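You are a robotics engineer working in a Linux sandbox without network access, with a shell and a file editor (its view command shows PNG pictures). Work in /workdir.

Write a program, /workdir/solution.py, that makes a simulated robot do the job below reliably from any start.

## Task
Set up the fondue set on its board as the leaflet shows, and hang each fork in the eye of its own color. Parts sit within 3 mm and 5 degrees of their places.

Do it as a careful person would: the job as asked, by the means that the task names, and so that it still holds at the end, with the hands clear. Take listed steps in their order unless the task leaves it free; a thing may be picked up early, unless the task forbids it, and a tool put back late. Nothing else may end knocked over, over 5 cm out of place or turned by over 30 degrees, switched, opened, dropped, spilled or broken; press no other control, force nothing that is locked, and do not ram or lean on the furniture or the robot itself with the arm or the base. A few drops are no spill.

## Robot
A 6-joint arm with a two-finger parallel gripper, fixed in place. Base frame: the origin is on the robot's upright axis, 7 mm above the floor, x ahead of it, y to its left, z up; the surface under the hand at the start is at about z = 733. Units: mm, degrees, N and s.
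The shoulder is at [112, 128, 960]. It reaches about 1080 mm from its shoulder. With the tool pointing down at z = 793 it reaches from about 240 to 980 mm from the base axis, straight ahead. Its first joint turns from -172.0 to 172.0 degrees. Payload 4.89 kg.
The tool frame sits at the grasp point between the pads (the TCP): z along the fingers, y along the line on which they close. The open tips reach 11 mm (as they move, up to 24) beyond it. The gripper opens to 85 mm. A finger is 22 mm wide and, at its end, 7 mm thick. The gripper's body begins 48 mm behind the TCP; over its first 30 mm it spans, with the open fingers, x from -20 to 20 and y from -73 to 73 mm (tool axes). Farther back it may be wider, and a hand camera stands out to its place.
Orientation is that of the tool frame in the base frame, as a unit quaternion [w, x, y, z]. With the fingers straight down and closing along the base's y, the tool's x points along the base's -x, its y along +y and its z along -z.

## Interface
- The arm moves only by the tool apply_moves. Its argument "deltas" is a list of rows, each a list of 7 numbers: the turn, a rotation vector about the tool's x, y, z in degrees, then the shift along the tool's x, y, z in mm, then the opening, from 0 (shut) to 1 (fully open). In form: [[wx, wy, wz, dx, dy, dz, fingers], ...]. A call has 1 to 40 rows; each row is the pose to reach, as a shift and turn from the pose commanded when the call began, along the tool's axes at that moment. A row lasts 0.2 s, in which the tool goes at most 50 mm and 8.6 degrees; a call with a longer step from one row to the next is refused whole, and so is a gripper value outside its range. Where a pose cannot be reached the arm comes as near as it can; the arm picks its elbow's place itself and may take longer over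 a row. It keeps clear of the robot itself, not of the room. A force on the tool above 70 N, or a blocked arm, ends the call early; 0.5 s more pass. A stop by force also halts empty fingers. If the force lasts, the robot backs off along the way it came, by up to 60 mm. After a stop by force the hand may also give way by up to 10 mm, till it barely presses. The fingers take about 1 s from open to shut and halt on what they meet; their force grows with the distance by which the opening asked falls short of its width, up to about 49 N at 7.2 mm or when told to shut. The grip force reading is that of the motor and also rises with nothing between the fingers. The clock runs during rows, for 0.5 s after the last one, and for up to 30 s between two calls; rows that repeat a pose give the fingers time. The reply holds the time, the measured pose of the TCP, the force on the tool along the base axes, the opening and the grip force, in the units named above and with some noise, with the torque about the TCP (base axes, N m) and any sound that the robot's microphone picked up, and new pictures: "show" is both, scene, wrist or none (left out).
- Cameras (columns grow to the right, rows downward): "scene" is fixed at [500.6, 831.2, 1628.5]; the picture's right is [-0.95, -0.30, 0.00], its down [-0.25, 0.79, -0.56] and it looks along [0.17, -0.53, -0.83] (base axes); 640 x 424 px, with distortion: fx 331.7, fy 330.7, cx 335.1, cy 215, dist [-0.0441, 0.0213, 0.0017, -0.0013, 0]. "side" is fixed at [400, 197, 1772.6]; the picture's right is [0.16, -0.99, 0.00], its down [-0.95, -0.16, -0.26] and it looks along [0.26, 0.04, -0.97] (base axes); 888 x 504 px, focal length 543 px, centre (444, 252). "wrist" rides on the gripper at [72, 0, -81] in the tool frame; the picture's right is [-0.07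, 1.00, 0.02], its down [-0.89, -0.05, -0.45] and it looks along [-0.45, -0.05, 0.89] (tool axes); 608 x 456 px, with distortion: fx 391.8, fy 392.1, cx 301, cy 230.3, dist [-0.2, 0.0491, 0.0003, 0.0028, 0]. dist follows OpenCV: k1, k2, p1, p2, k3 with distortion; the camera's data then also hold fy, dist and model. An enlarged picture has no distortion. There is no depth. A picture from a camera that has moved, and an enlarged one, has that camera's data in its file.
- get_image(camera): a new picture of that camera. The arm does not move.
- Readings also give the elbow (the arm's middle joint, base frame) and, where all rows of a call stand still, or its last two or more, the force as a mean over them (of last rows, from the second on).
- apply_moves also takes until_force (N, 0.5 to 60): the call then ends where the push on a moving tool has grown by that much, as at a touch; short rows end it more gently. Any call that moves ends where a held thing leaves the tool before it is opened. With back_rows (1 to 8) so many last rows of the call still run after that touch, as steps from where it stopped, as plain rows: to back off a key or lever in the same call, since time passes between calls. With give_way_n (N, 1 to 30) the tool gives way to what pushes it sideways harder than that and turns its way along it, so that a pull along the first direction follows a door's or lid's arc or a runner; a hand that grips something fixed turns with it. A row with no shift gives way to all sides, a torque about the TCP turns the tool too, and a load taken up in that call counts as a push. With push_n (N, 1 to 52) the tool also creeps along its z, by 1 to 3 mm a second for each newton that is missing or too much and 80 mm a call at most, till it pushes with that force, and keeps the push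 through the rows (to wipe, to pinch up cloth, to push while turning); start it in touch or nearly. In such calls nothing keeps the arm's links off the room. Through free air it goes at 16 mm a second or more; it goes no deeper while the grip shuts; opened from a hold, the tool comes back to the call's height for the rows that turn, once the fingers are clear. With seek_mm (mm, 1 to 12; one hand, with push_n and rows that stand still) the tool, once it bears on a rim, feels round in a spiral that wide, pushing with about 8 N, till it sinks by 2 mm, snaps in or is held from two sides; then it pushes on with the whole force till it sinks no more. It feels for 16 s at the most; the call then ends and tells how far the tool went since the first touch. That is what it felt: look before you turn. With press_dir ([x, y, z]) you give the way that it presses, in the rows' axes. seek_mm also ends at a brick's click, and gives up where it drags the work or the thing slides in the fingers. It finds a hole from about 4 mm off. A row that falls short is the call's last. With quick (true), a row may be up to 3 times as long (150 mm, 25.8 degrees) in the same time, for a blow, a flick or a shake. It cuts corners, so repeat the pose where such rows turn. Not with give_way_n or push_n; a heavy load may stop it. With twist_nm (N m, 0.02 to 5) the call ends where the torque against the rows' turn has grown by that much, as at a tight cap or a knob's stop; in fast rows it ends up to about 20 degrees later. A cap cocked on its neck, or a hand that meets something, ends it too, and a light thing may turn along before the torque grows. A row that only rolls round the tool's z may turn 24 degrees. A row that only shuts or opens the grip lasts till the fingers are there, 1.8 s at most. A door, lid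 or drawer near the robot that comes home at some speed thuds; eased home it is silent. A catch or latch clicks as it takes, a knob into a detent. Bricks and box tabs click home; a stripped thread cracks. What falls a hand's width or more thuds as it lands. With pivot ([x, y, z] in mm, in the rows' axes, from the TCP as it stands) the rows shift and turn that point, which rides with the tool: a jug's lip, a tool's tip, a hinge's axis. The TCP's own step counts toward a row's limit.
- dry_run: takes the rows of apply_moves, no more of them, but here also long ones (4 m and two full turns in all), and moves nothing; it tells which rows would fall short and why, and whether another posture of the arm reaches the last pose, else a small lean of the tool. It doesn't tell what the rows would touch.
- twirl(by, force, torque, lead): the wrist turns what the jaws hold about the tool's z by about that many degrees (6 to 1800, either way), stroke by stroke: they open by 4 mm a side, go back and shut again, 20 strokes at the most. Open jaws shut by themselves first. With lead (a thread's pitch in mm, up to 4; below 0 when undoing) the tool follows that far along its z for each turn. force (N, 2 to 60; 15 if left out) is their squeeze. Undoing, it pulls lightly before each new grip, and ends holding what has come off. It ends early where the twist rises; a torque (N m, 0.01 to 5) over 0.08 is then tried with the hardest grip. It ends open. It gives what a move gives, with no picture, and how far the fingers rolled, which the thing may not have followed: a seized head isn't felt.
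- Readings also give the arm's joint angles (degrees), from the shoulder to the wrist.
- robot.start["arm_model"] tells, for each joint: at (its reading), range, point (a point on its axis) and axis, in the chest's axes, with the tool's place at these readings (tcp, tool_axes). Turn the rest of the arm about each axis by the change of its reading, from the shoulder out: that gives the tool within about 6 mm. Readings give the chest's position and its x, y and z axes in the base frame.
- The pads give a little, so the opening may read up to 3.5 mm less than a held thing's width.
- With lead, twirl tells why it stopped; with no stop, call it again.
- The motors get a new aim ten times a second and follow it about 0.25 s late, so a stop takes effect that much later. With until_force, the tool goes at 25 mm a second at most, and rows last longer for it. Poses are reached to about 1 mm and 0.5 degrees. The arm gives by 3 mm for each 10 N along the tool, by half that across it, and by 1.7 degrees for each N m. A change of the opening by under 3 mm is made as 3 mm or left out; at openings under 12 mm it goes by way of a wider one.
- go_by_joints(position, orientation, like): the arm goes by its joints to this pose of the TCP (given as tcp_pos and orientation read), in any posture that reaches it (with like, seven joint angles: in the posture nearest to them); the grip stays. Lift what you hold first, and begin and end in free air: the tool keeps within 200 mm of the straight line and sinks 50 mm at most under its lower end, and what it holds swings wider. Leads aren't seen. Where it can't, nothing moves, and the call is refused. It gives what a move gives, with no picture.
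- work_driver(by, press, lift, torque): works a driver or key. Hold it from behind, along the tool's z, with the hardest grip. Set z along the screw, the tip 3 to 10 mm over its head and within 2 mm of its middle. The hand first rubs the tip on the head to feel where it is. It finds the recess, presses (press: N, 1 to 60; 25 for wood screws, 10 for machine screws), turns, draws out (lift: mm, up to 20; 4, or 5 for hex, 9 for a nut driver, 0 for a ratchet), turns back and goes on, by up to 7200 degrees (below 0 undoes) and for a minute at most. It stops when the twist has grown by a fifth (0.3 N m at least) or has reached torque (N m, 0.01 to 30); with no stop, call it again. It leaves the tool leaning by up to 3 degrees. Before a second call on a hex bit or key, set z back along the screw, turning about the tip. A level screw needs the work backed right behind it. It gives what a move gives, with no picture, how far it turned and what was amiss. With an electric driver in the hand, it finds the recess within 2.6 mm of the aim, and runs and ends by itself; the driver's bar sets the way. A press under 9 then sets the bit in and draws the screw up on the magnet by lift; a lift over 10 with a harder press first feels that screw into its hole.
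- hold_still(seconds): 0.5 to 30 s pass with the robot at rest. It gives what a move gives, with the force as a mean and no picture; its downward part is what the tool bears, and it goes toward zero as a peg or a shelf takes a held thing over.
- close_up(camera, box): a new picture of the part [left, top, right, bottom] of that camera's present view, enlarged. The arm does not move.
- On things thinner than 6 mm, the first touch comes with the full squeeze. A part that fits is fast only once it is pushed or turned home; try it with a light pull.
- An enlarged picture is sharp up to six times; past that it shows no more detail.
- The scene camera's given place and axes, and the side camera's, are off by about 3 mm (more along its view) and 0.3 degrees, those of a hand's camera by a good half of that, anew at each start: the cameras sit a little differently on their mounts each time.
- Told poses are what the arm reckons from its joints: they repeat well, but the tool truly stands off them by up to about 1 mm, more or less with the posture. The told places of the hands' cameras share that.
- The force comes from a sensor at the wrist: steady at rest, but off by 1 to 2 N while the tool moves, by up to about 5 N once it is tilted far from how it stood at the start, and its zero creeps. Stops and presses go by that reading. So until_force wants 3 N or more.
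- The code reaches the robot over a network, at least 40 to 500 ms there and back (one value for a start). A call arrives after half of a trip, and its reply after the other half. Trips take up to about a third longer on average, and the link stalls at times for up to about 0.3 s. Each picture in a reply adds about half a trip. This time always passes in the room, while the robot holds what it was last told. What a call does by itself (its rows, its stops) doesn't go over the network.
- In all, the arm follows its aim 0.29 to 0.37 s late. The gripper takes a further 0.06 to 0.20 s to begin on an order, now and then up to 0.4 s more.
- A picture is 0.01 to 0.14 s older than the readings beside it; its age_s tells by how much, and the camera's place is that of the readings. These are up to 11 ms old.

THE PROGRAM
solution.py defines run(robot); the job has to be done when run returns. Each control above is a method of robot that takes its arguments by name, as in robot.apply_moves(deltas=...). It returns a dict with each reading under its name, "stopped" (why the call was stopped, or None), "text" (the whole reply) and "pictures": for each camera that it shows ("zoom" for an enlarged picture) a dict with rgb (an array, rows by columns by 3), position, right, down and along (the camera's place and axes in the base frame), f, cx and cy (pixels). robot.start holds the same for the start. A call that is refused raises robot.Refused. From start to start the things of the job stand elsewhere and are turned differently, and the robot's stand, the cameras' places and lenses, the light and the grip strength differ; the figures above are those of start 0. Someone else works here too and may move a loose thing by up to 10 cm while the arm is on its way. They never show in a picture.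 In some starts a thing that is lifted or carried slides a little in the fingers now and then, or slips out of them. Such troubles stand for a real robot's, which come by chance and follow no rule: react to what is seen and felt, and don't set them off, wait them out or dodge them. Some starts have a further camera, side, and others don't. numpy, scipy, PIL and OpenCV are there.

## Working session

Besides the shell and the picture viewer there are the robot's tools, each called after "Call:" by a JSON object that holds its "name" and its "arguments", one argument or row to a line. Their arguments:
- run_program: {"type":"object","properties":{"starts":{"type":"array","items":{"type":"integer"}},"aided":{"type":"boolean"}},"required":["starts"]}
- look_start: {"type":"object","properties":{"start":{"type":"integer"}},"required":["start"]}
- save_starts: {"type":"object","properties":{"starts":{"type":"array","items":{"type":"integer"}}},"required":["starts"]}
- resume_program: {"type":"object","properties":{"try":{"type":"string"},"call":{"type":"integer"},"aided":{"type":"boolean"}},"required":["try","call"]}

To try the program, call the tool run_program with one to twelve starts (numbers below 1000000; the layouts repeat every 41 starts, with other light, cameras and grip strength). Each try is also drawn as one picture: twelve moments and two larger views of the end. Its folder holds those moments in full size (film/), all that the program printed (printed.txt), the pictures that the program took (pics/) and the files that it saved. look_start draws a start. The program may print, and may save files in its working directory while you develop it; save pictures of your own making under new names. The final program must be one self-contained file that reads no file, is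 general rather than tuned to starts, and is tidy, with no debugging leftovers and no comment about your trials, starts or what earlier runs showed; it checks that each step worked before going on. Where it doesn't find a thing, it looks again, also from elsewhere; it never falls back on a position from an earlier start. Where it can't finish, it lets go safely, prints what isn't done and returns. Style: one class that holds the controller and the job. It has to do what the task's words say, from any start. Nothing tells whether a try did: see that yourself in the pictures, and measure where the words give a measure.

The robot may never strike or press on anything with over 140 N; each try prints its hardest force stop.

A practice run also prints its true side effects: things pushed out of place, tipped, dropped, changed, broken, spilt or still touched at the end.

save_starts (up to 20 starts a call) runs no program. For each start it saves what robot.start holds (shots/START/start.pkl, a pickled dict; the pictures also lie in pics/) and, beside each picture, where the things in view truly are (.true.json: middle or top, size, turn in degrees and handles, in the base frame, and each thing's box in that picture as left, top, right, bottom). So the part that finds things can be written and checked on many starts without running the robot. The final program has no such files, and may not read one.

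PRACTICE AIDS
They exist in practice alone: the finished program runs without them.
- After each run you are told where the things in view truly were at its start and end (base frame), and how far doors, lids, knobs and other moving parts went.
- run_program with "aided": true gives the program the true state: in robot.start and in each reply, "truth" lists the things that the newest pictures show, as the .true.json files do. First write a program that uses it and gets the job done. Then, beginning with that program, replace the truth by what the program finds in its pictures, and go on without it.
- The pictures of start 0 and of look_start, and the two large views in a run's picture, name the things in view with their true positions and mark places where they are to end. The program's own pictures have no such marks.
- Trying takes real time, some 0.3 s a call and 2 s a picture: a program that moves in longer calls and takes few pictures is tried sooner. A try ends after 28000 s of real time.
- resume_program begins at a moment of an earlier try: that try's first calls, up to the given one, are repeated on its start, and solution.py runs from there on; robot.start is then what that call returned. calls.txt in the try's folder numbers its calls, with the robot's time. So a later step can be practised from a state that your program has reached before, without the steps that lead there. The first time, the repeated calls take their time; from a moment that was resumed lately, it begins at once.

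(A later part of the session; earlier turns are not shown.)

View /workdir/v/a.jpg

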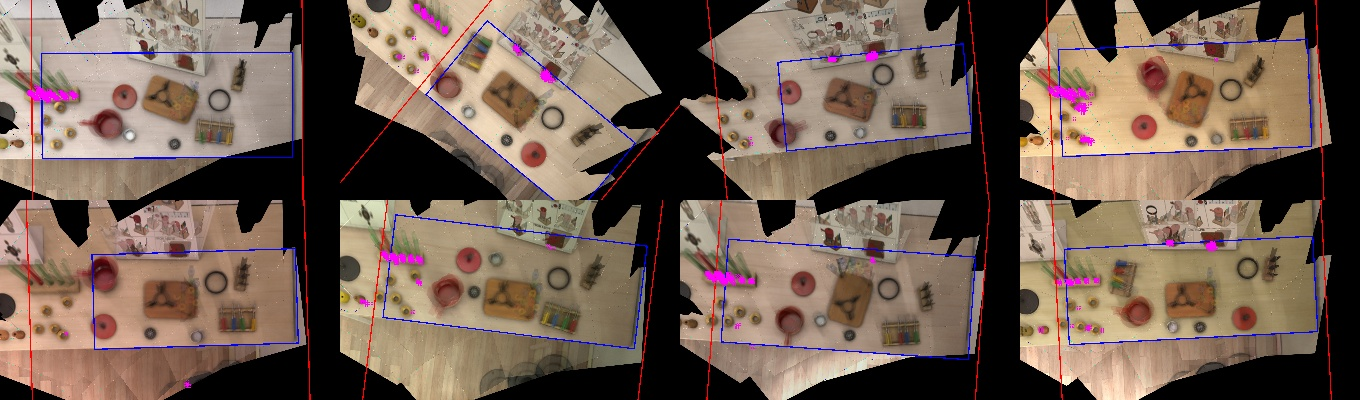

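```bash
cd /workdir && cat src/3_shapes.py src/4_fit.py
```

```text
    # ------------------------------------------------------------------ shapes

    HUES = {"red": (358, 24, 0.22), "yellow": (46, 17, 0.42), "green": (125, 55, 0.27),
            "blue": (222, 40, 0.2), "wood": (24, 22, 0.3)}    # hue, its spread, least saturation
    TONES = (None, "dark", "steel", "vivid", *HUES)

    @classmethod
    def loft(cls, rings, tone, creases=()):
        """A surface of quads through rings of corners; creases are rings that show as lines."""
        count, around = np.shape(rings)[:2]
        index = np.arange(count * around).reshape(count, around)
        onward = np.roll(index, -1, 1)
        faces = np.stack([index[:-1], onward[:-1], onward[1:], index[1:]], -1).reshape(-1, 4)
        level = np.stack([index[1:-1], onward[1:-1], index[1:-1], index[:-2]], -1).reshape(-1, 4)
        upright = np.stack([onward[:-1], onward[1:], index[:-1], onward[:-1]], -1).reshape(-1, 4)
        return Record(corners=np.reshape(rings, (-1, 3)), faces=faces, edges=np.r_[level, upright],
                      tones=np.full(len(faces), cls.TONES.index(tone)),
                      creases=np.r_[np.isin(level[:, 0] // around, creases),
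                                    np.zeros(len(upright), bool)])

    @classmethod
    def lathe(cls, profile, tone, at=np.eye(4), sides=48, creases=()):
        """A round body from its (radius, height) profile."""
        circle = cls.direction(np.arange(sides) * 360 / sides)
        return cls.loft([cls.apply(at, r * circle + z * Z) for r, z in profile], tone, creases)

    @classmethod
    def block(cls, profile, tone, at=np.eye(4)):
        """A square body from its (half length, half width, height) profile."""
        square = np.array([(1, 1, 1), (-1, 1, 1), (-1, -1, 1), (1, -1, 1)])
        profile = [(0, 0, profile[0][2]), *profile, (0, 0, profile[-1][2])]
        return cls.loft([cls.apply(at, square * ring) for ring in profile], tone)

    @staticmethod
    def joined(*pieces):
        corners = np.cumsum([0] + [len(piece.corners) for piece in pieces])
        faces = np.cumsum([0] + [len(piece.faces) for piece in pieces])
        return Record(
            corners=np.concatenate([piece.corners for piece in pieces]),
            faces=np.concatenate([piece.faces + c for piece, c in zip(pieces, corners)]),
            edges=np.concatenate([piece.edges + (c, c, f, f)
                                  for piece, c, f in zip(pieces, corners, faces)]),
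            tones=np.concatenate([piece.tones for piece in pieces]),
            creases=np.concatenate([piece.creases for piece in pieces]))

    COLOURS = ("blue", "green", "yellow", "red")
    SEAT = np.array([-40.0, 0, 0])          # the burner's axis, on the board
    SOCKETS = (90, 210, 330)                # directions of the legs' sockets from that axis
    EYES = [np.array([98.0, y, 116]) for y in (54, 18, -18, -54)]

    @classmethod
    def socket(cls, angle, height):
        return cls.pose(cls.SEAT + 52 * cls.direction(angle) + height * Z, angle * Z)

    @classmethod
    def board_shape(cls, eye_colours):
        seat = [(29, 16), (32, 16), (32, 22.3), (28.8, 22.3), (27.75, 20.8), (27.75, 16), (29, 16)]
        eye = [(8, -10), (13, -10), (13, 0), (6.5, 0), (5.2, -1.3), (5.2, -10), (8, -10)]
        return cls.joined(
            cls.lathe(seat, "dark", cls.pose(cls.SEAT)),
            *(cls.block([(15.35, 6.38, z) for z in (16, 26, 36)], "dark", cls.socket(angle, 0))
              for angle in cls.SOCKETS),
            *(cls.lathe(eye, colour, cls.pose(place), 24)
              for colour, place in zip(eye_colours, cls.EYES)),
            *(cls.block([(7.8, 3.8, z) for z in range(16, 117, 20)], "dark", cls.pose((98, y, 0)))
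              for y in (-73, 73)))

    @classmethod
    def fork_shape(cls, colour):
        """A fork with its handle up; the origin is at the handle's shoulder."""
        shaft = [(0, -71), (1.45, -71), (1.45, -15), (4, -7), (4, 0), (0, 0)]
        tine = [(0, -93), (0.5, -93), (0.8, -76), (0, -76)]
        return cls.joined(
            cls.block([(6.5, 6.5, 0), (6.5, 6.5, 27), (6.5, 6.5, 54), (4.5, 4.5, 57)], colour),
            cls.lathe(shaft, "steel", sides=12),
            *(cls.lathe(tine, "steel", cls.pose(x * X), 6) for x in (-2.6, 2.6)))

    @classmethod
    def leg_shape(cls):
        horn = [[(12, 2.9, z), (x, 2.9, z), (x, -2.9, z), (12, -2.9, z)]
                for x, z in ((2.8, 71.5), (2.8, 75), (6.2, 80))] + [[(9, 0, 80)] * 4]
        plate = [(11, 2, 0)] + [(12, 2.9, z) for z in np.linspace(1.5, 71.5, 8)]
        return cls.joined(cls.block(plate, "dark"), cls.loft(horn, "dark"),
                          cls.loft(np.multiply(horn, (-1, -1, 1)), "dark"))

    @classmethod
    def pads_shape(cls):
        """The rubber faces of the open fingers, in the tool's frame."""
        profile = [(half, 0.65, z) for half, z in ((11.2, -26.4), (11.2, -9), (11.2, 8.5),
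                                                   (10.3, 10.6), (8.2, 11.45))]
        return cls.joined(*(cls.block(profile, "dark", cls.pose(y * Y)) for y in (43.65, -43.65)))

    @classmethod
    def all_shapes(cls):
        cup = [(0, 0), (25, 0), (27, 2), (27, 28), (25.2, 28), (24, 26.8), (24, 3), (0, 3)]
        cover = [(0, 0), (21.8, 0), (23.3, 3), (23.3, 7), (27, 7), (27, 15.5), (25.5, 17), (0, 17)]
        ring = [(52, 0), (53, 0), (54, 1.5), (54, 16), (51.2, 16), (50, 14.5), (50, 1.5), (51, 0),
                (52, 0)]
        bowl = [(0, 0), (47, 0), (49.3, 5), (55, 5), (60, 14), (60.5, 60.5), (59.6, 62),
                (57.7, 62), (56.5, 60), (56, 12), (0, 10)]
        handle = [(0, 0), (7.8, 0), (10.5, 61.3), (7, 65), (0, 65)]
        lid = [(0, 0), (54, 0), (56.3, 7), (62, 7), (62, 9.5), (30, 15.5), (0, 17)]
        knob = [(0, 17), (7, 17), (7, 22.5), (12.9, 26.5), (12.9, 36.5), (10, 39), (0, 39)]
        sheet = cls.turn(60 * X)
        return {
            "board": cls.board_shape(["vivid"] * 4),
            "leaflet": cls.joined(
                cls.block([(46, 33, 0), (46, 33, 0.1)], "dark", sheet @ cls.pose((103, 48, 0))),
                cls.lathe([(0, 0), (18, 0), (18, 0.1), (0, 0.1)], "red",
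                          sheet @ cls.pose((-106, 72, 0)), 16)),
            "cup": cls.lathe(cup, "steel", creases=(3, 5)),
            "cover": cls.lathe(cover, "dark"),
            "ring": cls.lathe(ring, "dark"),
            "pot": cls.joined(cls.lathe(bowl, "red", creases=(5,)),
                              cls.lathe(handle, "red", cls.pose((60, 0, 44), 82 * Y), 16)),
            "lid": cls.joined(cls.lathe(lid, "red"), cls.lathe(knob, "dark", sides=24)),
            "leg": cls.leg_shape(),
            "pads": cls.pads_shape(),
            "slot": cls.joined(*(cls.block([(18, 5, 0), (18, 5, 17)], "wood", cls.pose(y * Y))
                                 for y in (-8.5, 8.5))),
            **{f"{colour} fork": cls.fork_shape(colour) for colour in cls.COLOURS}}

    # ------------------------------------------------------------------ fitting shapes to views

    def tone_map(self, view, tone):
        """How well each pixel of a view matches a tone, from 0 to 1."""
        if tone not in view.maps:
            smooth = cv2.GaussianBlur(view.rgb.astype(np.float32), (0, 0), 0.8)
            hue, saturation, value = cv2.split(cv2.cvtColor(smooth, cv2.COLOR_RGB2HSV))
            level = max(float(np.percentile(value[::4, ::4], 65)), 40)
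            if tone == "rgb":
                result = smooth / level
            elif tone == "vivid":
                result = np.max([self.tone_map(view, colour) for colour in self.COLOURS], 0)
            elif tone == "edge":
                slope = np.linalg.norm(np.gradient(smooth / level, axis=(0, 1)), axis=(0, 3))
                width = int(2 * view.lens[0, 0] / abs(view.pose[2, 3] - self.table)) | 1
                result = np.clip(cv2.dilate(slope, np.ones((width, width))) / 0.05 - 0.3, 0, 1)
            elif tone in ("black", "dark", "light"):
                around = cv2.blur(cv2.dilate(cv2.blur(value, (5, 5)), np.ones((61, 61))), (61, 61))
                share = value / np.clip(around, 0.6 * level, 1.1 * level)
                none, full = {"black": (0.55, 0.38), "dark": (0.75, 0.5), "light": (0.55, 0.8)}[tone]
                result = (np.clip((share - none) / (full - none), 0, 1)
                          * np.clip((0.55 - saturation) / 0.2, 0, 1))
            else:
                middle, width, least = self.HUES[tone]
                result = (np.clip(3 - 3 * np.abs(self.wrapped(hue - middle)) / width, 0, 1)
                          * np.clip((saturation - least) / 0.15, 0, 1)
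                          * np.clip((value * saturation / level - 0.08) / 0.08, 0, 1))
            view.maps[tone] = result.astype(np.float32)
        return view.maps[tone]

    def paint(self, view, camera, bodies):
        """A picture of the bodies, given as (shape, corners), with a number for each tone."""
        polygons, depths, tones = [], [], []
        size = np.array(view.usable.shape[::-1])
        for shape, corners in bodies:
            flat = self.project(view, corners, camera)[shape.faces]
            local = self.apply(self.inverse(camera), corners)[shape.faces]
            shown = (self.facing(flat) & (local[..., 2].min(1) > 10)
                     & np.all((flat.max(1) > 0) & (flat.min(1) < size), 1))
            polygons.extend((flat[shown] * 16).round().astype(np.int32))
            depths.extend(np.linalg.norm(local[shown].mean(1), axis=1))
            tones.extend(shape.tones[shown].tolist())
        labels = np.zeros(view.usable.shape, np.uint8)
        for i in np.argsort(depths)[::-1]:
            cv2.fillConvexPoly(labels, polygons[i], tones[i], cv2.LINE_8, 4)
        return labels

    @staticmethod
    def facing(quads):
        a, b = quads[:, 2] - quads[:, 0], quads[:, 3] - quads[:, 1]
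        return a[:, 0] * b[:, 1] - a[:, 1] * b[:, 0] < -1e-6

    def outline(self, view, camera, shape, corners, others):
        """Points along the visible outline of a shape, with their outward normals."""
        flat = self.project(view, corners, camera)
        front = self.facing(flat[shape.faces])
        left, right = front[shape.edges[:, 2]], front[shape.edges[:, 3]]
        chosen = (left != right) | (shape.creases & left)
        ends = np.where(left[:, None], shape.edges[:, :2], shape.edges[:, 1::-1])[chosen]
        spans = flat[ends[:, 1]] - flat[ends[:, 0]]
        lengths = np.minimum(np.linalg.norm(spans, axis=1), 2000)
        total = np.cumsum(lengths)
        spacing = np.clip(lengths.sum() / 300, 1.5, 5)
        marks = np.arange(spacing / 2, lengths.sum() - 1e-3, spacing)
        edge = np.searchsorted(total, marks)
        share = (1 - (total[edge] - marks) / lengths[edge])[:, None]
        ends = ends[edge]
        pixels = self.project(view, corners[ends[:, 0]] * (1 - share)
                              + corners[ends[:, 1]] * share, camera)
        normals = spans[edge, ::-1] * (-1, 1) / np.linalg.norm(spans[edge], axis=1, keepdims=True)
        tones = shape.tones[shape.edges[chosen, 2]][edge]
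        labels = self.paint(view, camera, [(shape, corners), *others])
        keep = self.sample(labels, (pixels - 1.2 * normals).round()) == tones
        for offset in (2, 3.5):
            keep &= (shape.creases[chosen][edge]
                     | (self.sample(labels, (pixels + offset * normals).round()) != tones))
        for offset in (-4, 4):
            keep &= self.sample(view.usable, (pixels + offset * normals).round()) > 0
        return Record(ends=ends[keep], share=share[keep], pixels=pixels[keep],
                      normals=normals[keep], tones=tones[keep], spacing=spacing)

    def find_edges(self, view, line, reach):
        """For each point of an outline: how far off the picture's edge lies, and its strength."""
        steps = np.arange(-int(reach) - 4, int(reach) + 5)
        spots = line.pixels[:, None] + steps[:, None] * line.normals[:, None]
        along = line.normals[:, None, ::-1] * (1.2, -1.2)
        colours = sum(self.sample(self.tone_map(view, "rgb"), spots + side * along)
                      for side in (-1, 0, 1)) / 3
        slope = np.gradient(colours, axis=1)
        strength = np.linalg.norm(slope, axis=2)
        weight = np.ones_like(strength)
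        for index in np.unique(line.tones):
            rows, tone = line.tones == index, self.TONES[index]
            if tone == "dark":
                strength[rows] = np.maximum(np.gradient(colours[rows].max(2), axis=1), 0) * 1.5
            elif tone != "steel":
                match = self.sample(self.tone_map(view, tone), spots[rows])
                weight[rows] = np.clip(0.1 + np.roll(match, 2, 1)
                                       - 0.7 * np.roll(match, -3, 1), 0.02, 1)
        usable = ndimage.minimum_filter1d(self.sample(view.usable, spots.round()), 7, axis=1)
        before, after = np.roll(strength, 1, 1), np.roll(strength, -1, 1)
        peaks = (strength >= before) & (strength > after) & (np.abs(steps) <= reach) & (usable > 0)
        rated = strength * weight * peaks
        best = np.arange(len(spots)), np.argmax(np.sqrt(rated) * np.exp(-(steps / reach) ** 2), 1)
        curve = np.maximum(2 * strength[best] - before[best] - after[best], 1e-6)
        fraction = np.clip((after[best] - before[best]) / (2 * curve), -0.5, 0.5)
        return steps[best[1]] + fraction, rated[best]

    def adjust(self, views, shape, model, spread, reaches, others=()):
        """Finds the numbers with which a model's outline lies on the edges in the views.

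        The model turns the numbers into the shape's corners and the cameras' poses. The numbers
        are expected within spread of zero, and edges are sought over the reaches (mm) in turn.
        """
        spread = np.asarray(spread, float)
        basis = np.diag(spread)[spread > 0]
        state, normal = np.zeros(len(basis)), np.eye(len(basis))
        nothing = Record(values=0 * spread, doubt=spread, support=0.0, supports=[0.0] * len(views),
                         seen=[0.0] * len(views))

        def offsets(state):
            corners, cameras = model(state @ basis)
            return np.concatenate([
                np.sum((self.project(view, corners[line.ends[:, 0]] * (1 - line.share)
                                     + corners[line.ends[:, 1]] * line.share, camera)
                        - line.pixels) * line.normals, 1)
                for view, camera, line in zip(views, cameras, lines)])

        for reach in reaches:
            corners, cameras = model(state @ basis)
            lines = [self.outline(view, camera, shape, corners, others)
                     for view, camera in zip(views, cameras)]
            counts = [len(line.pixels) for line in lines]
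            if sum(counts) < 12:
                return nothing
            sizes = [max(self.pixel_size(view, corners.mean(0)), 0.04) for view in views]
            found, strength = np.concatenate(
                [self.find_edges(view, line, np.clip(reach / size, 2.5, 60))
                 for view, line, size in zip(views, lines, sizes) if len(line.pixels)], axis=1)
            size = np.repeat(sizes, counts)
            trust = (np.clip(strength / 0.05 - 0.1, 0, 1)       # a view's points err together
                     * np.minimum(30 / np.repeat(counts, counts), 1))
            probe = offsets(state)
            slopes = np.stack([offsets(state + 1e-3 * unit) - probe
                               for unit in np.eye(len(state))], 1) / 1e-3
            change = np.zeros_like(state)
            for slack in (1, 0.6, 0.4, 0.3, 0.25):
                misfit = found - slopes @ change
                weight = trust / (1 + (misfit / np.maximum(slack * reach / size, 0.7)) ** 2) ** 2
                weighted = slopes.T * weight / (1 + 0.15 / size) ** 2
                normal = weighted @ slopes + np.eye(len(state))
                change = np.linalg.solve(normal, weighted @ found - state)
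            state = state + change
        good = (np.abs(found - slopes @ change) < 0.8 + 0.3 / size) & (strength > 0.02)
        return Record(values=state @ basis, support=good.mean(),
                      doubt=np.sqrt(np.diag(np.linalg.inv(normal))) @ basis,
                      supports=[part.mean() if len(part) else 0.0
                                for part in np.split(good, np.cumsum(counts)[:-1])],
                      seen=[len(line.pixels) * line.spacing * size
                            for line, size in zip(lines, sizes)])

    def body(self, kind, pose):
        shape = self.shapes[kind]
        return shape, self.apply(pose, shape.corners * self.scale)

    def fit(self, views, kind, pose, spread, reaches, others=(), axes=None):
        """Refines a part's pose by shifts and turns, within spread, along the given axes."""
        if axes is None:
            axes = self.pose(pose[:3, 3])
        local = self.inverse(axes) @ pose

        def moved(values):
            return axes @ self.pose(values[:3], values[3:]) @ local

        def model(values):
            return self.body(kind, moved(values))[1], [view.pose for view in views]

        result = self.adjust(views, self.shapes[kind], model, spread, reaches, others)
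        result.pose = moved(result.values)
        return result
```

```bash
cd /workdir && cat src/5_search.py src/6_plan.py
```

```text
    # ------------------------------------------------------------------ finding things in views

    def probes(self, kind):
        """Groups of (tone, wanted, points): where a thing shows a tone and where it does not."""
        def circle(radius, height, count=12):
            return radius * self.direction(np.arange(count) * 360 / count + 15) + height * Z

        grid = self.box_corners
        if kind.endswith("fork"):
            colour = kind.split()[0]
            return [(colour, True, grid((0, -3, 3), (0,), (28, 5, 16, 40, 51))),
                    (colour, False, grid((-16, 16), (0,), (10, 28, 46))),
                    (colour, False, grid((0,), (0,), (-10, -14))),
                    (colour, False, grid((0,), (0,), (66, 70))),
                    ("edge", True, grid((0,), (0,), range(-70, -15, 9)))]
        if kind == "eyes":
            return [(colour, wanted, eye + circle(radius, 0, 8))
                    for wanted, radius in ((True, 9.5), (False, 22))
                    for colour, eye in zip(self.colours, self.EYES)]
        if kind == "leaflet":
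            def sheet(*spots):
                return [(u, v * 0.5, v * 0.866) for u, v in spots]
            return [("red", True, sheet((88, 60), (88, 34), (77, 48), (102, 48))),
                    ("red", True, sheet((-107, 72), (-54, 146), (43, 152))),
                    ("wood", True, sheet((123, 68), (123, 28), (67, 74), (-162, 212), (-96, 24))),
                    ("light", True, sheet((25, 56), (175, 48), (-25, 48), (-167, 48), (167, 80),
                                          (40, 18), (163, 24), (-15, 160), (-150, 162)))]
        return {
            "board": [("wood", True, grid((10, -105, 50), (0, -70, 70), (16,))),
                      ("wood", False, np.r_[grid((-90, 0, 90), (-115, 115), (0,)),
                                            grid((-150, 150), (-50, 50), (0,))]),
                      ("vivid", True, [eye + x * X for eye in self.EYES for x in (-8, 8)]),
                      ("dark", True, [self.SEAT + r * self.direction(angle) + 28 * Z
                                      for angle in self.SOCKETS for r in (44, 52, 60)])],
            "cup": [("edge", True, circle(25.5, 28, 20)), ("edge", False, circle(52, 16)),
                    ("black", False, circle(21, 22)), ("vivid", False, circle(18, 22))],
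            "cover": [("dark", True, circle(23, 17)), ("light", True, circle(3, 17, 4)),
                      ("dark", False, circle(36, 12))],
            "ring": [("dark", True, circle(52, 8, 20)), ("dark", False, circle(36, 8)),
                     ("dark", False, circle(68, 8))],
            "pot": [("red", True, circle(56, 55)), ("red", False, circle(84, 50)),
                    ("red", True, grid((80, 95, 108, 118), (0,), (50,))),
                    ("red", False, grid((100, 115), (-22, 22), (50,)))],
            "lid": [("dark", True, circle(5, 33, 4)), ("red", True, circle(55, 10)),
                    ("red", False, circle(70, 9))],
            "leg": [("black", True, grid((0, -9, 9), (0,), (66, 52))),
                    ("dark", True, grid((0, -9, 9), (0,), (38, 24))),
                    ("black", False, grid((-20, 20), (0,), (50, 75))),
                    ("black", False, grid((-6, 6), (-12, 12), (78,))),
                    ("black", False, grid((-9, 9), (0,), (92,)))]}[kind]

    def rate(self, views, probes, spots, turns):
        """How well the probes match with a thing at each spot and turn, from 0 to 1."""
        cosine, sine = np.cos(np.radians(turns))[:, None], np.sin(np.radians(turns))[:, None]
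        scores = np.ones(len(spots))
        for tone, wanted, points in probes:
            live = scores > 0.1
            x, y, z = points.T
            places = spots[live, None] + np.stack(
                [cosine[live] * x - sine[live] * y, sine[live] * x + cosine[live] * y,
                 z + 0 * sine[live]], -1)
            hits = seen = 0
            for view in views:
                pixels = self.project(view, places)
                usable = self.sample(view.usable, pixels)
                match = self.sample(self.tone_map(view, tone), pixels)
                hits = hits + ((match if wanted else 1 - match) * usable).sum(1)
                seen = seen + usable.sum(1)
            scores[live] *= hits / np.maximum(seen, 0.7 * len(points))
            scores[~live] = 0
        return scores

    def scan(self, views, kind, rest, centre, radius, size=None):
        """The likeliest poses, with their scores, of a thing that lies on the table as in rest."""
        grid = {"board": 8, "leaflet": 10, "pot": 6, "lid": 5, "cup": 2}.get(kind, 3)
        stride = 360 if kind in self.ROUND else 4 if kind in ("board", "eyes", "leaflet") else 10
        probes = [(tone, wanted, self.apply(rest, np.multiply(points, size or self.scale)))
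                  for tone, wanted, points in self.probes(kind)]
        anchor = probes[0][2][0] * (1, 1, 0)
        probes = [(tone, wanted, points - anchor) for tone, wanted, points in probes]
        steps = np.arange(-radius, radius + grid, grid)
        spots = np.stack(np.meshgrid(centre[0] + steps, centre[1] + steps, self.table), -1)
        spots = spots.reshape(-1, 3)
        spots = spots[np.abs(np.hypot(*(spots - self.arm.base)[:, :2].T) - 750) < 470]
        if size is None:
            spots = spots[(np.hypot(*(spots - centre)[:, :2].T) < radius) & ~self.off_limits(spots)]
        first = [(*probes[0][:2], probes[0][2][:1])]
        spots = spots[self.rate(views, first, spots, np.zeros(len(spots))) > 0.4]
        turns = np.arange(0, 360, stride)
        table = np.array([self.rate(views, probes, spots, np.full(len(spots), turn))
                          for turn in turns])
        scores, turns = table.max(0), turns[table.argmax(0)]
        around = self.box_corners(*[np.linspace(-1, 1, 7)] * 3)
        found = []
        count, apart = (18, 9) if kind == "leg" else (6, 12 + 3 * grid)
        while len(found) < count and len(spots) and scores.max() > 0.1:
            best = scores.argmax()
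            near = spots[best] + around * (grid, grid, 0)
            swung = turns[best] + around[:, 2] * (stride % 360)
            fine = self.rate(views, probes, near, swung)
            weights = (fine / fine.max()) ** 20
            pose = self.pose(np.average(near, 0, weights), np.average(swung, 0, weights) * Z)
            found.append((fine.max(), pose @ self.pose(-anchor) @ rest))
            scores[np.linalg.norm(spots - spots[best], axis=1) < apart] = 0
        return sorted(found, key=lambda item: -item[0])

    def detect(self, views, kind, spots, spread, others):
        """Fits of a kind of part to likely spots, given as (score, pose), each with a new score."""
        found = []
        for score, pose in spots:
            fit = self.fit(views, kind, pose, spread, (6, 4, 3, 2, 1),
                           others + self.holder(kind, pose),
                           self.pose(pose[:3, 3], self.heading(pose[:3, 0]) * Z))
            fit.score = score * fit.support
            found.append(fit)
        return found

    def holder(self, kind, pose):
        """The slot of the rack, which hides the foot of a leg that stands in it."""
        racked = kind == "leg" and pose[2, 2] > 0.9 and 3 < pose[2, 3] - self.table < 8
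        return [self.body("slot", pose)] if racked else []

    def off_limits(self, points):
        """Which points lie behind the leaflet, or so far before it that they are off the table."""
        if self.leaflet is None:
            return np.zeros(len(points), bool)
        x, y, _ = self.apply(self.inverse(self.leaflet.pose), points).T
        return (y > 0) & (np.abs(x) < 200 * self.leaflet.size + 0.3 * y) | (y < -520)

    def fit_sized(self, views, kind, pose, size, spread, reaches, trim=(0, 0)):
        """Fits a thing's place, heading and size; with trim, also the camera's place and aim."""
        shape = self.shapes[kind]

        def unpack(values):
            return (pose @ self.pose(values[:3], values[3] * Z), size + values[4],
                    self.pose(values[5:8], values[8:]))

        def model(values):
            place, scale, change = unpack(values)
            return self.apply(place, shape.corners * scale), [view.pose @ change for view in views]

        spread = np.r_[spread, np.repeat(trim, 3)]
        result = self.adjust(views, shape, model, spread, reaches)
        result.pose, result.size, result.trim = unpack(result.values)
        return result

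    def spot_leaflet(self, views):
        found = [(score, size, pose) for size in (0.96, 1.01, 1.06, 1.11)
                 for score, pose in self.scan(views, "leaflet", np.eye(4), self.board[:3, 3], 450,
                                              size)[:1] if score > 0.25]
        fits = [(score, self.fit_sized(views, "leaflet", pose, size, (15, 15, 0, 5, 0.06),
                                       (10, 6, 4, 2))) for score, size, pose in found]
        return max(fits, key=lambda item: item[0] * item[1].support, default=(0, None))[1]

    def spot_board(self, view, centre, radius):
        fits = [self.fit_sized([view], "board", pose, self.scale, (8, 8, 2, 4, 0.02),
                               (10, 6, 4, 2, 1.5))
                for _, pose in self.scan([view], "board", np.eye(4), centre, radius)[:3]]
        return max((fit for fit in fits if fit.support > 0.6), key=lambda fit: fit.support,
                   default=None)

    def read_eyes(self, views):
        """The colours of the eyes, in the order of EYES."""
        ring = 9.5 * self.direction(np.arange(0, 360, 30))

        def match(eye, colour):
            points = self.apply(self.board, (eye + ring) * self.scale)
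            return sum(self.sample(self.tone_map(view, colour), self.project(view, points)).mean()
                       for view in views)

        return max(itertools.permutations(self.COLOURS),
                   key=lambda order: sum(map(match, self.EYES, order)))

    # ------------------------------------------------------------------ room for the hand

    @staticmethod
    def thinned(points, spacing):
        """The highest of the points in each cell of a grid."""
        points = points[np.argsort(-points[:, 2])]
        cells = (points // spacing).astype(np.int64) @ (1, 1 << 14, 1 << 28)
        return points[np.unique(cells, return_index=True)[1]]

    @classmethod
    def surface(cls, shape, spacing=2):
        patches = []
        for a, b, c, d in shape.corners[shape.faces]:
            lengths = np.linalg.norm([[b - a, c - d], [d - a, c - b]], axis=2).max(1)
            across, along = (lengths / spacing + 2).astype(int)
            patches.extend(np.linspace(np.linspace(a, b, across), np.linspace(d, c, across), along))
        return cls.thinned(np.concatenate(patches), spacing)

    def all_surfaces(self):
        """Points on each kind of thing, and on what may lie under a fork on its rest."""
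        def slab(x, y, width, depth, low, high):
            return self.block([(width / 2, depth / 2, z) for z in (low, high)], None,
                              self.pose((x, y, 0)))

        roof = [[(x, y, z) for y, z in ((-6, 0), (140, 254), (205, 0))] for x in (-206, 206)]
        surfaces = {kind: self.surface(shape) for kind, shape in self.shapes.items()}
        surfaces["board"] = self.surface(self.joined(
            self.shapes["board"], slab(0, 0, 250, 180, 8, 16), slab(98, 0, 16, 154, 108, 115)))
        surfaces["rest"] = self.surface(self.joined(
            slab(0, 0, 80, 140, 0, 5), slab(0, -54, 80, 40, 0, 15), slab(0, 35, 80, 46, 0, 20)))
        surfaces["slot"] = self.surface(slab(0, 0, 60, 44, -5, 17))
        surfaces["leaflet"] = self.surface(
            self.loft([[(-206, 110, 80)] * 3, *roof, [(206, 110, 80)] * 3], None), 8)
        return surfaces

    def bedding(self, part):
        """The piece of the rack or rest, if any, that a part lies in, as (kind, pose)."""
        if self.holder(part.kind, part.pose):
            return [("slot", part.pose)]
        if (part.kind.endswith("fork") and abs(part.pose[2, 2]) < 0.3 and not part.fallen
                and part.pose[2, 3] > self.table + 11):
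            return [("rest", self.pose((*part.pose[:2, 3], self.table),
                                       (self.heading(part.pose[:3, 2]) + 90) * Z))]
        return []

    def obstacles(self, near=None, without=None):
        """Points on all that stands on the table, closely spaced around one place."""
        things = [] if self.board is None else [("board", self.board), *self.emptied]
        things += [(part.kind, part.pose) for part in self.known(without)]
        things += [piece for part in self.known() for piece in self.bedding(part)]
        points = np.concatenate([self.scenery] + [self.apply(pose, self.surfaces[kind] * self.scale)
                                                  for kind, pose in things])
        close = points[:0] if near is None else points[np.linalg.norm(points - near, axis=1) < 85]
        return np.r_[self.thinned(points, 8), close]

    def on_table(self, points):
        """How far points lie within the borders of the table."""
        return np.min([offset - points @ normal for normal, offset in self.borders], 0)

    MARGINS = np.array([1, 1, 2, 3] * 2 + [2, 3, 3] + [6] * 4)     # least room for each block (mm)

    def distances(self, frame, blocks, points):
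        """How far each block, given by its corners in a frame, is from points, table and walls."""
        local, result = self.apply(self.inverse(frame), points).astype(np.float32), []
        for block in blocks:
            corners = self.apply(frame, block)
            near = local[points[:, 2] > corners[:, 2].min() - (100 if len(block) == 1 else 25)]
            outside = near - np.clip(near, block.min(0), block.max(0))
            result.append(min(np.einsum("ij,ij->i", outside, outside).min(initial=1e6) ** 0.5,
                              *(offset - (corners @ normal).max()
                                for normal, offset in [(-Z, -self.table), *self.fences])))
        return np.array(result)

    def room(self, pose, gaps, points):
        """The free room around fingers, palm, camera, wrist and forearm, at one or more gaps."""
        x, y, z = self.mount[:3, 3]
        fingers = map(np.concatenate, zip(*map(self.finger_blocks, np.atleast_1d(gaps))))
        corners = self.skeleton(self.joints(pose, bend=0))[1]
        knots = self.apply(self.inverse(pose), [*corners[3:], 0.3 * corners[2] + 0.7 * corners[3]])
        room = self.distances(pose, [
            *fingers, self.box_corners((-40, 40), (-45, 45), (-200, -78)),
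            self.box_corners((-57, x + 23), (y - 22, y + 22), (-125, max(z + 5, -76))),
            *knots[:, None]], points)
        room[-4:] -= (70, 70, 70, 50)
        return room

    def route(self, goal, level, inward):
        """Poses that lead across by the joints, on a level and in a curve, to above the goal."""
        def on_level(pose, inward=0):
            shift = (level - pose[2, 3]) * Z - inward * self.direction(self.bearing(pose[:3, 3]))
            pose = self.drawn_in(self.shifted(pose, shift))
            return None if pose is None else self.joints(pose, bend=0)

        first, last = on_level(self.aim), on_level(goal)
        if first is None or last is None:
            return None
        middle = on_level(self.skeleton((first + last) / 2)[0], inward)
        bulge = 0 if middle is None else 4 * middle - 2 * (first + last)
        for count in itertools.count(2, 3):
            poses = [self.skeleton(first + (last - first) * share + bulge * share * (1 - share))[0]
                     for share in np.linspace(0, 1, count)]
            steps = np.linalg.norm([self.step(a, b) for a, b in zip(poses, poses[1:])], axis=2)
            if np.all(steps < (7.5, 35 if self.held else 45)):
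                reachable = all(self.joints(pose, bend=4) is not None for pose in poses)
                return poses if reachable else None

    def travel(self, goal):
        """Goes up, across and down to a pose, as low as there is room for the hand and its load."""
        points = self.obstacles(without=self.held)

        def room(pose):
            least = self.room(pose, max(self.gap, self.opening), points).min()
            if self.held:
                load = self.shapes[self.held.kind].corners * self.scale
                least = min(least, self.distances(pose @ self.grip, [load], points)[0])
            return least

        def climb(end, level):
            heights = np.linspace(0, level - end[2, 3], int((level - end[2, 3]) / 25) + 2)
            poses = [self.drawn_in(self.shifted(end, height * Z)) for height in heights[1:]]
            return [end] + [pose for pose in poses if pose is not None]

        lowest, best = max(self.aim[2, 3], goal[2, 3]), (np.inf, 0, None)
        levels = np.arange(lowest, max(lowest + 1, self.table + 420), 25)
        for level, inward in itertools.product(levels, (0, 60, 120)):
            cost = (level - lowest) / 15 + inward / 60
            poses = cost < best[0] and self.route(goal, level, inward)
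            least = min(map(room, poses)) if poses else 0
            if least > 3:
                cost += max(22 - least, 0) ** 2 / 8
                if self.held:
                    cost += max(0, *(-self.on_table(pose[:3, 3]) - 30 for pose in poses)) / 3
                best = min(best, (cost, level, poses), key=lambda way: way[0])
        _, level, poses = best
        if poses is None:
            raise RuntimeError("there is no free way for the arm")
        stopped = self.follow(climb(self.aim, level)[1:] + poses + climb(goal, level)[::-1])
        if stopped:
            raise RuntimeError(stopped)

    # ------------------------------------------------------------------ choosing a grip

    def holds(self, part):
        """Ways to hold a part: (cost, frame on top of what is gripped, its width, depths of grip).

        The fingers close along the frame's y.
        """
        around, quarters = range(0, 360, 15), range(0, 360, 90)
        fork, upright = part.kind.endswith("fork"), abs(part.pose[2, 2]) > 0.7
        if part.kind in ("cup", "cover", "lid"):
            top, width, depths = {"cup": (28, 54, (13, 10, 7)), "cover": (17, 54, (8.5,)),
                                  "lid": (39, 25.8, (17, 13))}[part.kind]
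            holds = [(0, self.pose(top * Z, a * Z), width, depths) for a in around]
        elif part.kind in ("ring", "pot"):
            top, radius, depths = {"ring": (16, 51.4, (12,)), "pot": (62, 58, (24,))}[part.kind]
            holds = [(0, self.pose(radius * self.direction(a) + top * Z, (a + side) * Z), 5, depths)
                     for a in around for side in (90, -90)]
        elif upright and fork:
            holds = [(0, self.pose(57 * Z, a * Z), 13, (20, 14)) for a in quarters]
        elif upright:
            holds = [(0, self.pose(80 * Z, a * Z), 24, (30, 22)) if a % 180 else
                     (30, self.pose(80 * Z, a * Z), 6, (30, 22)) for a in quarters]
        else:
            up = max(quarters, key=lambda a: part.pose[2, :3] @ self.direction(a))
            half, width = (6.5, 13) if fork else (3, 24) if up % 180 else (12, 6)
            holds = [(2 * rank, self.pose(half * self.direction(up) + z * Z, up * Z, 90 * Y, a * Z),
                      width, (15.5, 11.6, 6.8) if fork else (2 * half - 1.4,))
                     for rank, z in enumerate((25, 32, 19, 40) if fork else (60, 50))
                     for a in (0, 180)]
        return [(cost, part.pose @ self.sized(frame), width * self.scale,
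                 np.multiply(depths, self.scale)) for cost, frame, width, depths in holds]

    def grips(self, part, goal):
        """All the poses in which the hand might take a part to a goal, the handiest first."""
        down = -part.pose[:3, :3] @ goal[2, :3]         # the direction that is to point down
        slant = 0.6 * self.angle(down, -Z)
        pad = self.box_corners(np.linspace(-11, 11, 12), (0,), np.linspace(-36, 0, 19))
        grips = []
        for cost, frame, width, depths in self.holds(part):
            for tilt, (rank, depth) in itertools.product(range(-50, 51, 5), enumerate(depths)):
                hand = self.hand_pose((0, 0, 0), 0, tilt)
                points = self.apply(hand, pad + self.tip_reach(width) * Z)
                top = points[:, 2].min() + depth
                hand[:3, 3] = -points[points[:, 2] < top, 0].mean(), 0, -top
                pick = frame @ hand
                lean = self.angle(pick[:3, 2], down)
                grips += [Record(pick=pick, width=width, gap=width + slack,
                                 cost=cost + 4 * rank ** 2 + 0.6 * abs(lean - slant) + extra)
                          for slack, extra in ((14, 0), (8, 3), (4, 8))
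                          if width + slack > 12 and lean < 82]
        return sorted(grips, key=lambda grip: grip.cost)

    def effort(self, pose, gaps, points, rise):
        """How awkward it is to come down to a pose from so high above; infinite if it can't be."""
        angles, above = self.joints(pose), self.joints(self.shifted(pose, rise * Z))
        if angles is None or above is None or abs(angles[5]) > 168:
            return np.inf
        room = np.min(self.room(pose, gaps, points) / self.MARGINS)
        if room < 0.8:
            return np.inf
        return (max(60 / room - 15, 0) + abs(angles[5]) / 15
                + 0.7 * max(28 - min(angles[2], above[2]), 0) + max(abs(angles[4] - 90) - 60, 0))

    def plan(self, part, goals, rise, limit=np.inf):
        """The best grip with which to bring a part to one of the goals, given as (cost, pose)."""
        points = (self.obstacles(self.middle(part)),
                  self.obstacles(self.middle(part, goals[0][1]), part))
        known = {}

        def effort(end, pose, gaps):
            key = (end, gaps, *(pose[:3] * 20).round().astype(int).flat)
            if key not in known:
                known[key] = self.effort(pose, gaps, points[end], max(rise * end, self.HOVER))
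            return known[key]

        best = None
        for grip in self.grips(part, goals[0][1]):
            if grip.cost + goals[0][0] >= limit:
                break
            taken = grip.cost + effort(0, grip.pick, grip.gap)
            hand = self.inverse(part.pose) @ grip.pick
            for cost, goal in goals:
                if taken + cost < limit:
                    total = taken + cost + effort(1, goal @ hand, (grip.width, grip.gap))
                    if total < limit:
                        best, limit, grip.goal, grip.total = grip, total, goal, total
        return best
```

```bash
cd /workdir && cat src/7_look.py
```

```text
    # ------------------------------------------------------------------ looking around

    def sized(self, pose):
        """A pose within the set, brought from the nominal size to the true one."""
        return self.shifted(pose, pose[:3, 3] * (self.scale - 1))

    def middle(self, part, pose=None):
        corners = self.body(part.kind, part.pose if pose is None else pose)[1]
        return (corners.min(0) + corners.max(0)) / 2

    def known(self, *without):
        return [part for part in self.parts
                if part.pose is not None and not any(part is other for other in without)]

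    def bodies(self, *without):
        """The shapes of the board and of the parts whose places are known."""
        return [self.body("board", self.board),
                *(self.body(part.kind, part.pose) for part in self.known(*without))]

    def look(self, points, margin, swings, height=270, slant=18):
        """Views of some points by the hand's camera, from several sides."""
        views, self.opening = [], self.FULL_GAP
        for swing in swings:
            self.travel(self.viewpoint(np.mean(points, 0), swing, height, slant))
            views.append(self.close_up(points, margin))
        return views

    def board_guesses(self):
        """Rough poses of the board: from the fixed cameras, then from a sweep of the hand's."""
        ahead = self.arm.base + 600 * X
        for camera in self.fixed:
            yield self.spot_board(self.picture(camera), ahead, 900)
        start = self.bearing(self.aim[:3, 3])
        for swing in (0, 25, 50, -20):
            spot = self.arm.base + 480 * self.direction(start + swing)
            self.travel(self.hand_pose((*spot[:2], self.table + 420), start + swing))
            yield self.spot_board(self.picture(), ahead, 900)

    def find_board(self):
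        """A fit of the board, and the views from which it was made."""
        for guess in filter(None, self.board_guesses()):
            views = self.look(self.body("board", guess.pose)[1], 25, (-70, 70, 0), 270, 20)
            rough = self.spot_board(views[-1], guess.pose[:3, 3], 130)
            if rough is not None:
                fit = self.fit_sized(views, "board", rough.pose, rough.size, (8, 8, 10, 2, 0.03),
                                     (10, 6, 4, 2, 1, 0.7), (2, 0.2))
                if min(fit.supports) > 0.6:
                    return fit, views
        raise LookupError("the board was not found")

    def track_board(self):
        """Sees whether the board has been pushed, and if so, follows it with all that is on it."""
        views = self.look(self.body("board", self.board)[1], 110, (-60, 60), 300)
        riders = [part for part in self.parts if part.placed]

        def fit_from(pose, play, reaches):
            move = pose @ self.inverse(self.board)
            return self.fit(views, "board", pose, (play, play, 0, 0, 0, play / 2), reaches,
                            [self.body(part.kind, move @ part.pose) for part in riders])

        unmoved = fit_from(self.board, 0.3, (1.5, 1))
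        if unmoved.support > 0.7:
            return
        spots = self.scan(views, "eyes", np.eye(4), self.board[:3, 3], 250)
        rough = [fit_from(pose, 8, (10, 6, 4, 2)) for _, pose in [(0, self.board), *spots]]
        best = max((fit_from(fit.pose, 2, (3, 2, 1, 0.7)) for fit in rough),
                   key=lambda fit: fit.support)
        if best.support > max(unmoved.support + 0.15, 0.55):
            for part in riders:
                part.pose = best.pose @ self.inverse(self.board) @ part.pose
            self.board = best.pose

    def calibrate(self):
        """Measures the board, the table's height and the cameras' mounts; returns overviews."""
        def adopt(fit):
            self.board, self.scale, self.table = fit.pose, fit.size, fit.pose[2, 3]

        def refit(trim):
            fit = self.fit_sized(views, "board", self.board, self.scale, (8, 8, 10, 2, 0.03),
                                 (8, 5, 3, 2, 1, 0.7), trim)
            adopt(fit)
            remount(fit.trim)

        def remount(change):
            self.trim["wrist"] = self.trim["wrist"] @ change
            for view in views:
                view.pose = view.pose @ change

        first, views = self.find_board()
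        adopt(first)
        self.colours = self.read_eyes(views)
        self.shapes["board"], self.seats = self.board_shape(self.colours), self.all_seats()
        overviews = self.overview()
        views += overviews
        refit((2, 0.2))
        bare = Record(**vars(overviews[0]))
        bare.usable = np.ones_like(bare.usable)
        pads = self.fit_sized([bare], "pads", bare.tool, 1, np.zeros(5), (8, 6, 4, 2, 1), (4, 0))
        if pads.support > 0.7:                  # only the fingers tell the camera's height
            along = self.mount[2, :3]
            remount(self.pose(along * (along @ pads.trim[:3, 3])))
            refit((0, 0.1))
        self.align_fixed_cameras()
        return overviews

    def overview(self):
        """Views of the whole work area from high above."""
        centre = self.board[:3, 3]
        frame = self.pose(centre + 380 * Z, self.bearing(centre) * Z)
        views, self.opening = [], self.FULL_GAP
        for x, y, heading, tilt in ((-190, -230, -12, -12), (-100, -200, -70, 0), (50, -230, -12, -5),
                                    (50, 20, 0, -5), (-190, 20, 0, -12), (-190, 270, 13, -12),
                                    (50, 270, 13, -5), (80, 440, 22, 8), (-60, 440, 22, 5)):
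            pose = self.drawn_in(frame @ self.hand_pose((x, y, 0), heading, tilt))
            if pose is not None and self.room(pose, self.FULL_GAP, self.obstacles()).min() > 15:
                self.travel(pose)
                views.append(self.picture())
        return views

    def survey(self, views):
        """Notes where the loose parts lie."""
        self.overviews = views
        for part in self.parts:
            part.pose = part.pose if part.placed else None
        for kind in self.SEARCH_ORDER:
            self.identify(kind, views, self.board[:3, 3], 620)

    def explore(self):
        """Finds the board, the leaflet, the parts, the table's borders and other tall things."""
        overviews = self.calibrate()
        views = overviews + [self.picture(camera) for camera in self.trim if camera != "wrist"]
        self.leaflet = self.spot_leaflet(views)
        self.survey(overviews)
        spots = [self.middle(part) for part in self.known()]
        spots += list(self.apply(self.board, self.box_corners((-110, 110), (-80, 80), (0,))))
        self.scenery, heading = self.tall_things(views), self.bearing(self.board[:3, 3]) - 90
        if self.leaflet:
            heading = self.heading(self.leaflet.pose[:, 0])
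            spots += list(self.apply(self.leaflet.pose, [180 * X, -180 * X]))
            self.scenery = np.r_[self.scenery, self.apply(
                self.leaflet.pose, self.surfaces["leaflet"] * self.leaflet.size)]
        normal, rim = self.table_edge(views, spots, heading - 90 + np.arange(-30, 31))
        for side in (0, 90, 180, 270):
            outward = self.direction(self.heading(normal) + side)
            last = np.max(spots @ outward)
            if side % 180:
                rim = self.table_edge(views, spots, self.heading(outward) + np.arange(-1, 2))[1]
                self.fences.append((outward, last + (rim or 300) + 50))
            self.borders.append((outward, last + (side != 180 and rim or 30)))

    def table_edge(self, views, spots, headings):
        """The clearest edge beyond the spots: its normal, and its distance if it shows at all."""
        def rated(normal):
            along, distances = np.cross(Z, normal), np.arange(20, 420, 3)
            lengths = np.linspace(np.min(spots @ along), np.max(spots @ along), 40)
            grid = ((np.max(spots @ normal) + distances)[:, None, None] * normal
                    + lengths[:, None] * along + self.table * Z)
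            hits, seen = 0, 20
            for view in views:
                pixels = self.project(view, grid)
                colours = self.sample(self.tone_map(view, "rgb"), pixels)
                usable = ndimage.minimum_filter1d(self.sample(view.usable, pixels), 5, axis=0)
                slope = np.linalg.norm(np.gradient(colours, axis=0), axis=2)
                hits = hits + np.sum(np.clip(slope / 0.04 - 0.3, 0, 1) * usable, 1)
                seen = seen + usable.sum(1)
            return np.max(hits / seen), normal, distances[np.argmax(hits / seen)]

        score, normal, distance = max(map(rated, self.direction(headings)), key=lambda edge: edge[0])
        return normal, distance if score > 0.45 else None

    def align_fixed_cameras(self):
        """Corrects the fixed cameras' poses on the board; those that see it badly are left out."""
        for camera in list(self.fixed):
            view = self.close_up(self.body("board", self.board)[1], 25, camera)
            fit = self.fit_sized([view], "board", self.board, self.scale, np.zeros(5),
                                 (18, 12, 8, 4, 2, 1), (4, 0.35))
            self.trim[camera] = fit.trim
            if fit.support < 0.6:
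                self.fixed.remove(camera)

    def stand_back(self):
        bearing = self.bearing(self.board[:3, 3])
        spot = self.arm.base + 330 * self.direction(bearing)
        self.travel(self.hand_pose((*spot[:2], self.table + 330), bearing))

    def tall_things(self, views):
        """Points on tall coloured things that are no parts of the set."""
        steps = np.arange(-750, 750, 7)
        spots = self.board[:3, 3] + self.box_corners(steps, steps, (0,))
        spots, seen, hits = spots[cKDTree(self.obstacles()[:, :2]).query(spots[:, :2])[0] > 45], 0, 0
        for view in views:
            marks = [self.tone_map(view, colour) > 0.05 for colour in self.COLOURS]
            own = self.paint(view, view.pose, self.bodies()) >= self.TONES.index("vivid")
            foreign = (np.any([mark * (mark.mean() < 0.15) for mark in marks], 0)
                       & ~ndimage.binary_dilation(own, iterations=5)).astype(np.uint8)
            for height in (45, 70, 95):
                pixels = self.project(view, spots + height * Z)
                usable = self.sample(view.usable, pixels).astype(int)
                seen, hits = seen + usable, hits + usable * self.sample(foreign, pixels)
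        column = self.box_corners((-6, 6), (-6, 6), range(20, 125, 8))
        return (spots[(seen >= 6) & (hits > 0.7 * seen), None] + column).reshape(-1, 3)

    def rests(self, kind, fallen):
        """The ways in which a kind of part may lie, each with the play that its pose then has."""
        if kind.endswith("fork"):
            rests = [(self.pose(20.5 * Z, 90 * X), (5, 5, 2, 3, 0, 8)),
                     (self.pose(6.5 * Z, 90 * X), (5, 5, 3, 5, 0, 8))]
        elif kind == "leg":
            rests = [(self.pose(5 * Z), (5, 5, 0, 0.3, 0, 12)),
                     (self.pose(3 * Z, 90 * X), (5, 5, 1, 3, 1, 10)),
                     (self.pose(19 * Z, 90 * X), (5, 5, 3, 6, 3, 10))]
        else:
            turn = 0 if kind in self.ROUND else 8
            rests = [(self.pose(), (5, 5, 0, 0, 0, turn)),
                     (self.pose(16 * Z), (5, 5, 4, 6, 6, turn))]
        return [(self.sized(rest), play) for rest, play in (rests if fallen else rests[:1])]

    def identify(self, kind, views, centre, radius, least=0.25):
        """Renews the poses of the loose parts of a kind around a place; returns those seen.

        At least so large a share of a part's outline has to show in the views.
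        """
        def apart(part, point):
            return 15 if part.pose is None else np.linalg.norm((part.pose[:3, 3] - point)[:2])

        loose = [part for part in self.parts if part.kind == kind and not part.placed]
        if not any(apart(part, centre) < radius for part in loose):
            return []
        others, fallen = self.bodies(*loose), any(part.fallen for part in loose)
        fits = [fit for rest, play in self.rests(kind, fallen)
                for fit in self.detect(views, kind, self.scan(views, kind, rest, centre, radius),
                                       play, others)
                if fit.support > least and fit.score > 0.37 * least]
        seen = []
        for fit in sorted(fits, key=lambda fit: -fit.score):
            decoy = views is self.overviews and any(
                np.linalg.norm((fit.pose - pose)[:3, 3]) < 10 for pose in self.decoys)
            stray = seen and apart(seen[0], fit.pose[:3, 3]) > 100
            if loose and not decoy and not stray and self.vacant(loose, fit.pose, fallen):
                loose.sort(key=lambda part: apart(part, fit.pose[:3, 3]))
                seen.append(loose.pop(0))
                seen[-1].pose = fit.pose
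        return seen

    def vacant(self, parts, pose, fallen):
        """Whether one of some like parts could be at a pose, given where the other things are."""
        kind, middle = parts[0].kind, self.middle(parts[0], pose)
        on_board = np.all(np.abs(self.apply(self.inverse(self.board), middle)[:2]) < (125, 90))
        if on_board and not fallen:
            return False
        radius = {"pot": 60, "lid": 55, "ring": 58, "cup": 30, "cover": 30}
        return all(np.linalg.norm((middle - self.middle(other))[:2])
                   > max(radius.get(other.kind, 17), radius.get(kind, 17))
                   for other in self.known(*parts) if other.kind == kind or not fallen)

    def find(self, kind):
        """A loose part of a kind and the views from which its pose has just been measured."""
        loose = [part for part in self.parts if part.kind == kind and not part.placed]
        least = 0.58 if kind == "leg" else 0.45
        for _ in range(8):
            part = min((part for part in loose if part.pose is not None), default=None,
                       key=lambda part: np.hypot(*part.pose[:2, 3]) - 1000 * part.fallen)
            if part is None:
                loose[0].fallen = True
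                self.survey(self.overview())
                continue
            centre, corners = self.middle(part), self.body(kind, part.pose)[1]
            swings, margin, radius = (-60, 0, 60) if part.fallen else (-30, 30), 40, 60
            if self.holder(kind, part.pose):
                across = self.wrapped(self.heading(part.pose[:, 0]) - self.bearing(centre), 180)
                swings, margin, radius = (0.7 * across - 30, 0.7 * across + 30), 75, 90
            views = self.look(corners, margin, swings)
            seen = self.identify(kind, views, centre, radius, least)
            if not seen:
                self.decoys.append(part.pose)
                part.pose, part.fallen = None, True
                self.identify(kind, self.look([centre], 300, (50, 0, -50), 360, 22), centre, 220, 0.4)
                continue
            for other in self.SEARCH_ORDER:
                if other != kind and other.split()[-1] == kind.split()[-1]:
                    self.identify(other, views, centre, 75, least)
            part = min(seen, key=lambda part: np.linalg.norm(self.middle(part) - centre))
            if np.linalg.norm(self.middle(part) - centre) < 0.6 * margin:
                return part, views
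        raise LookupError(f"the {kind} was not found")
```

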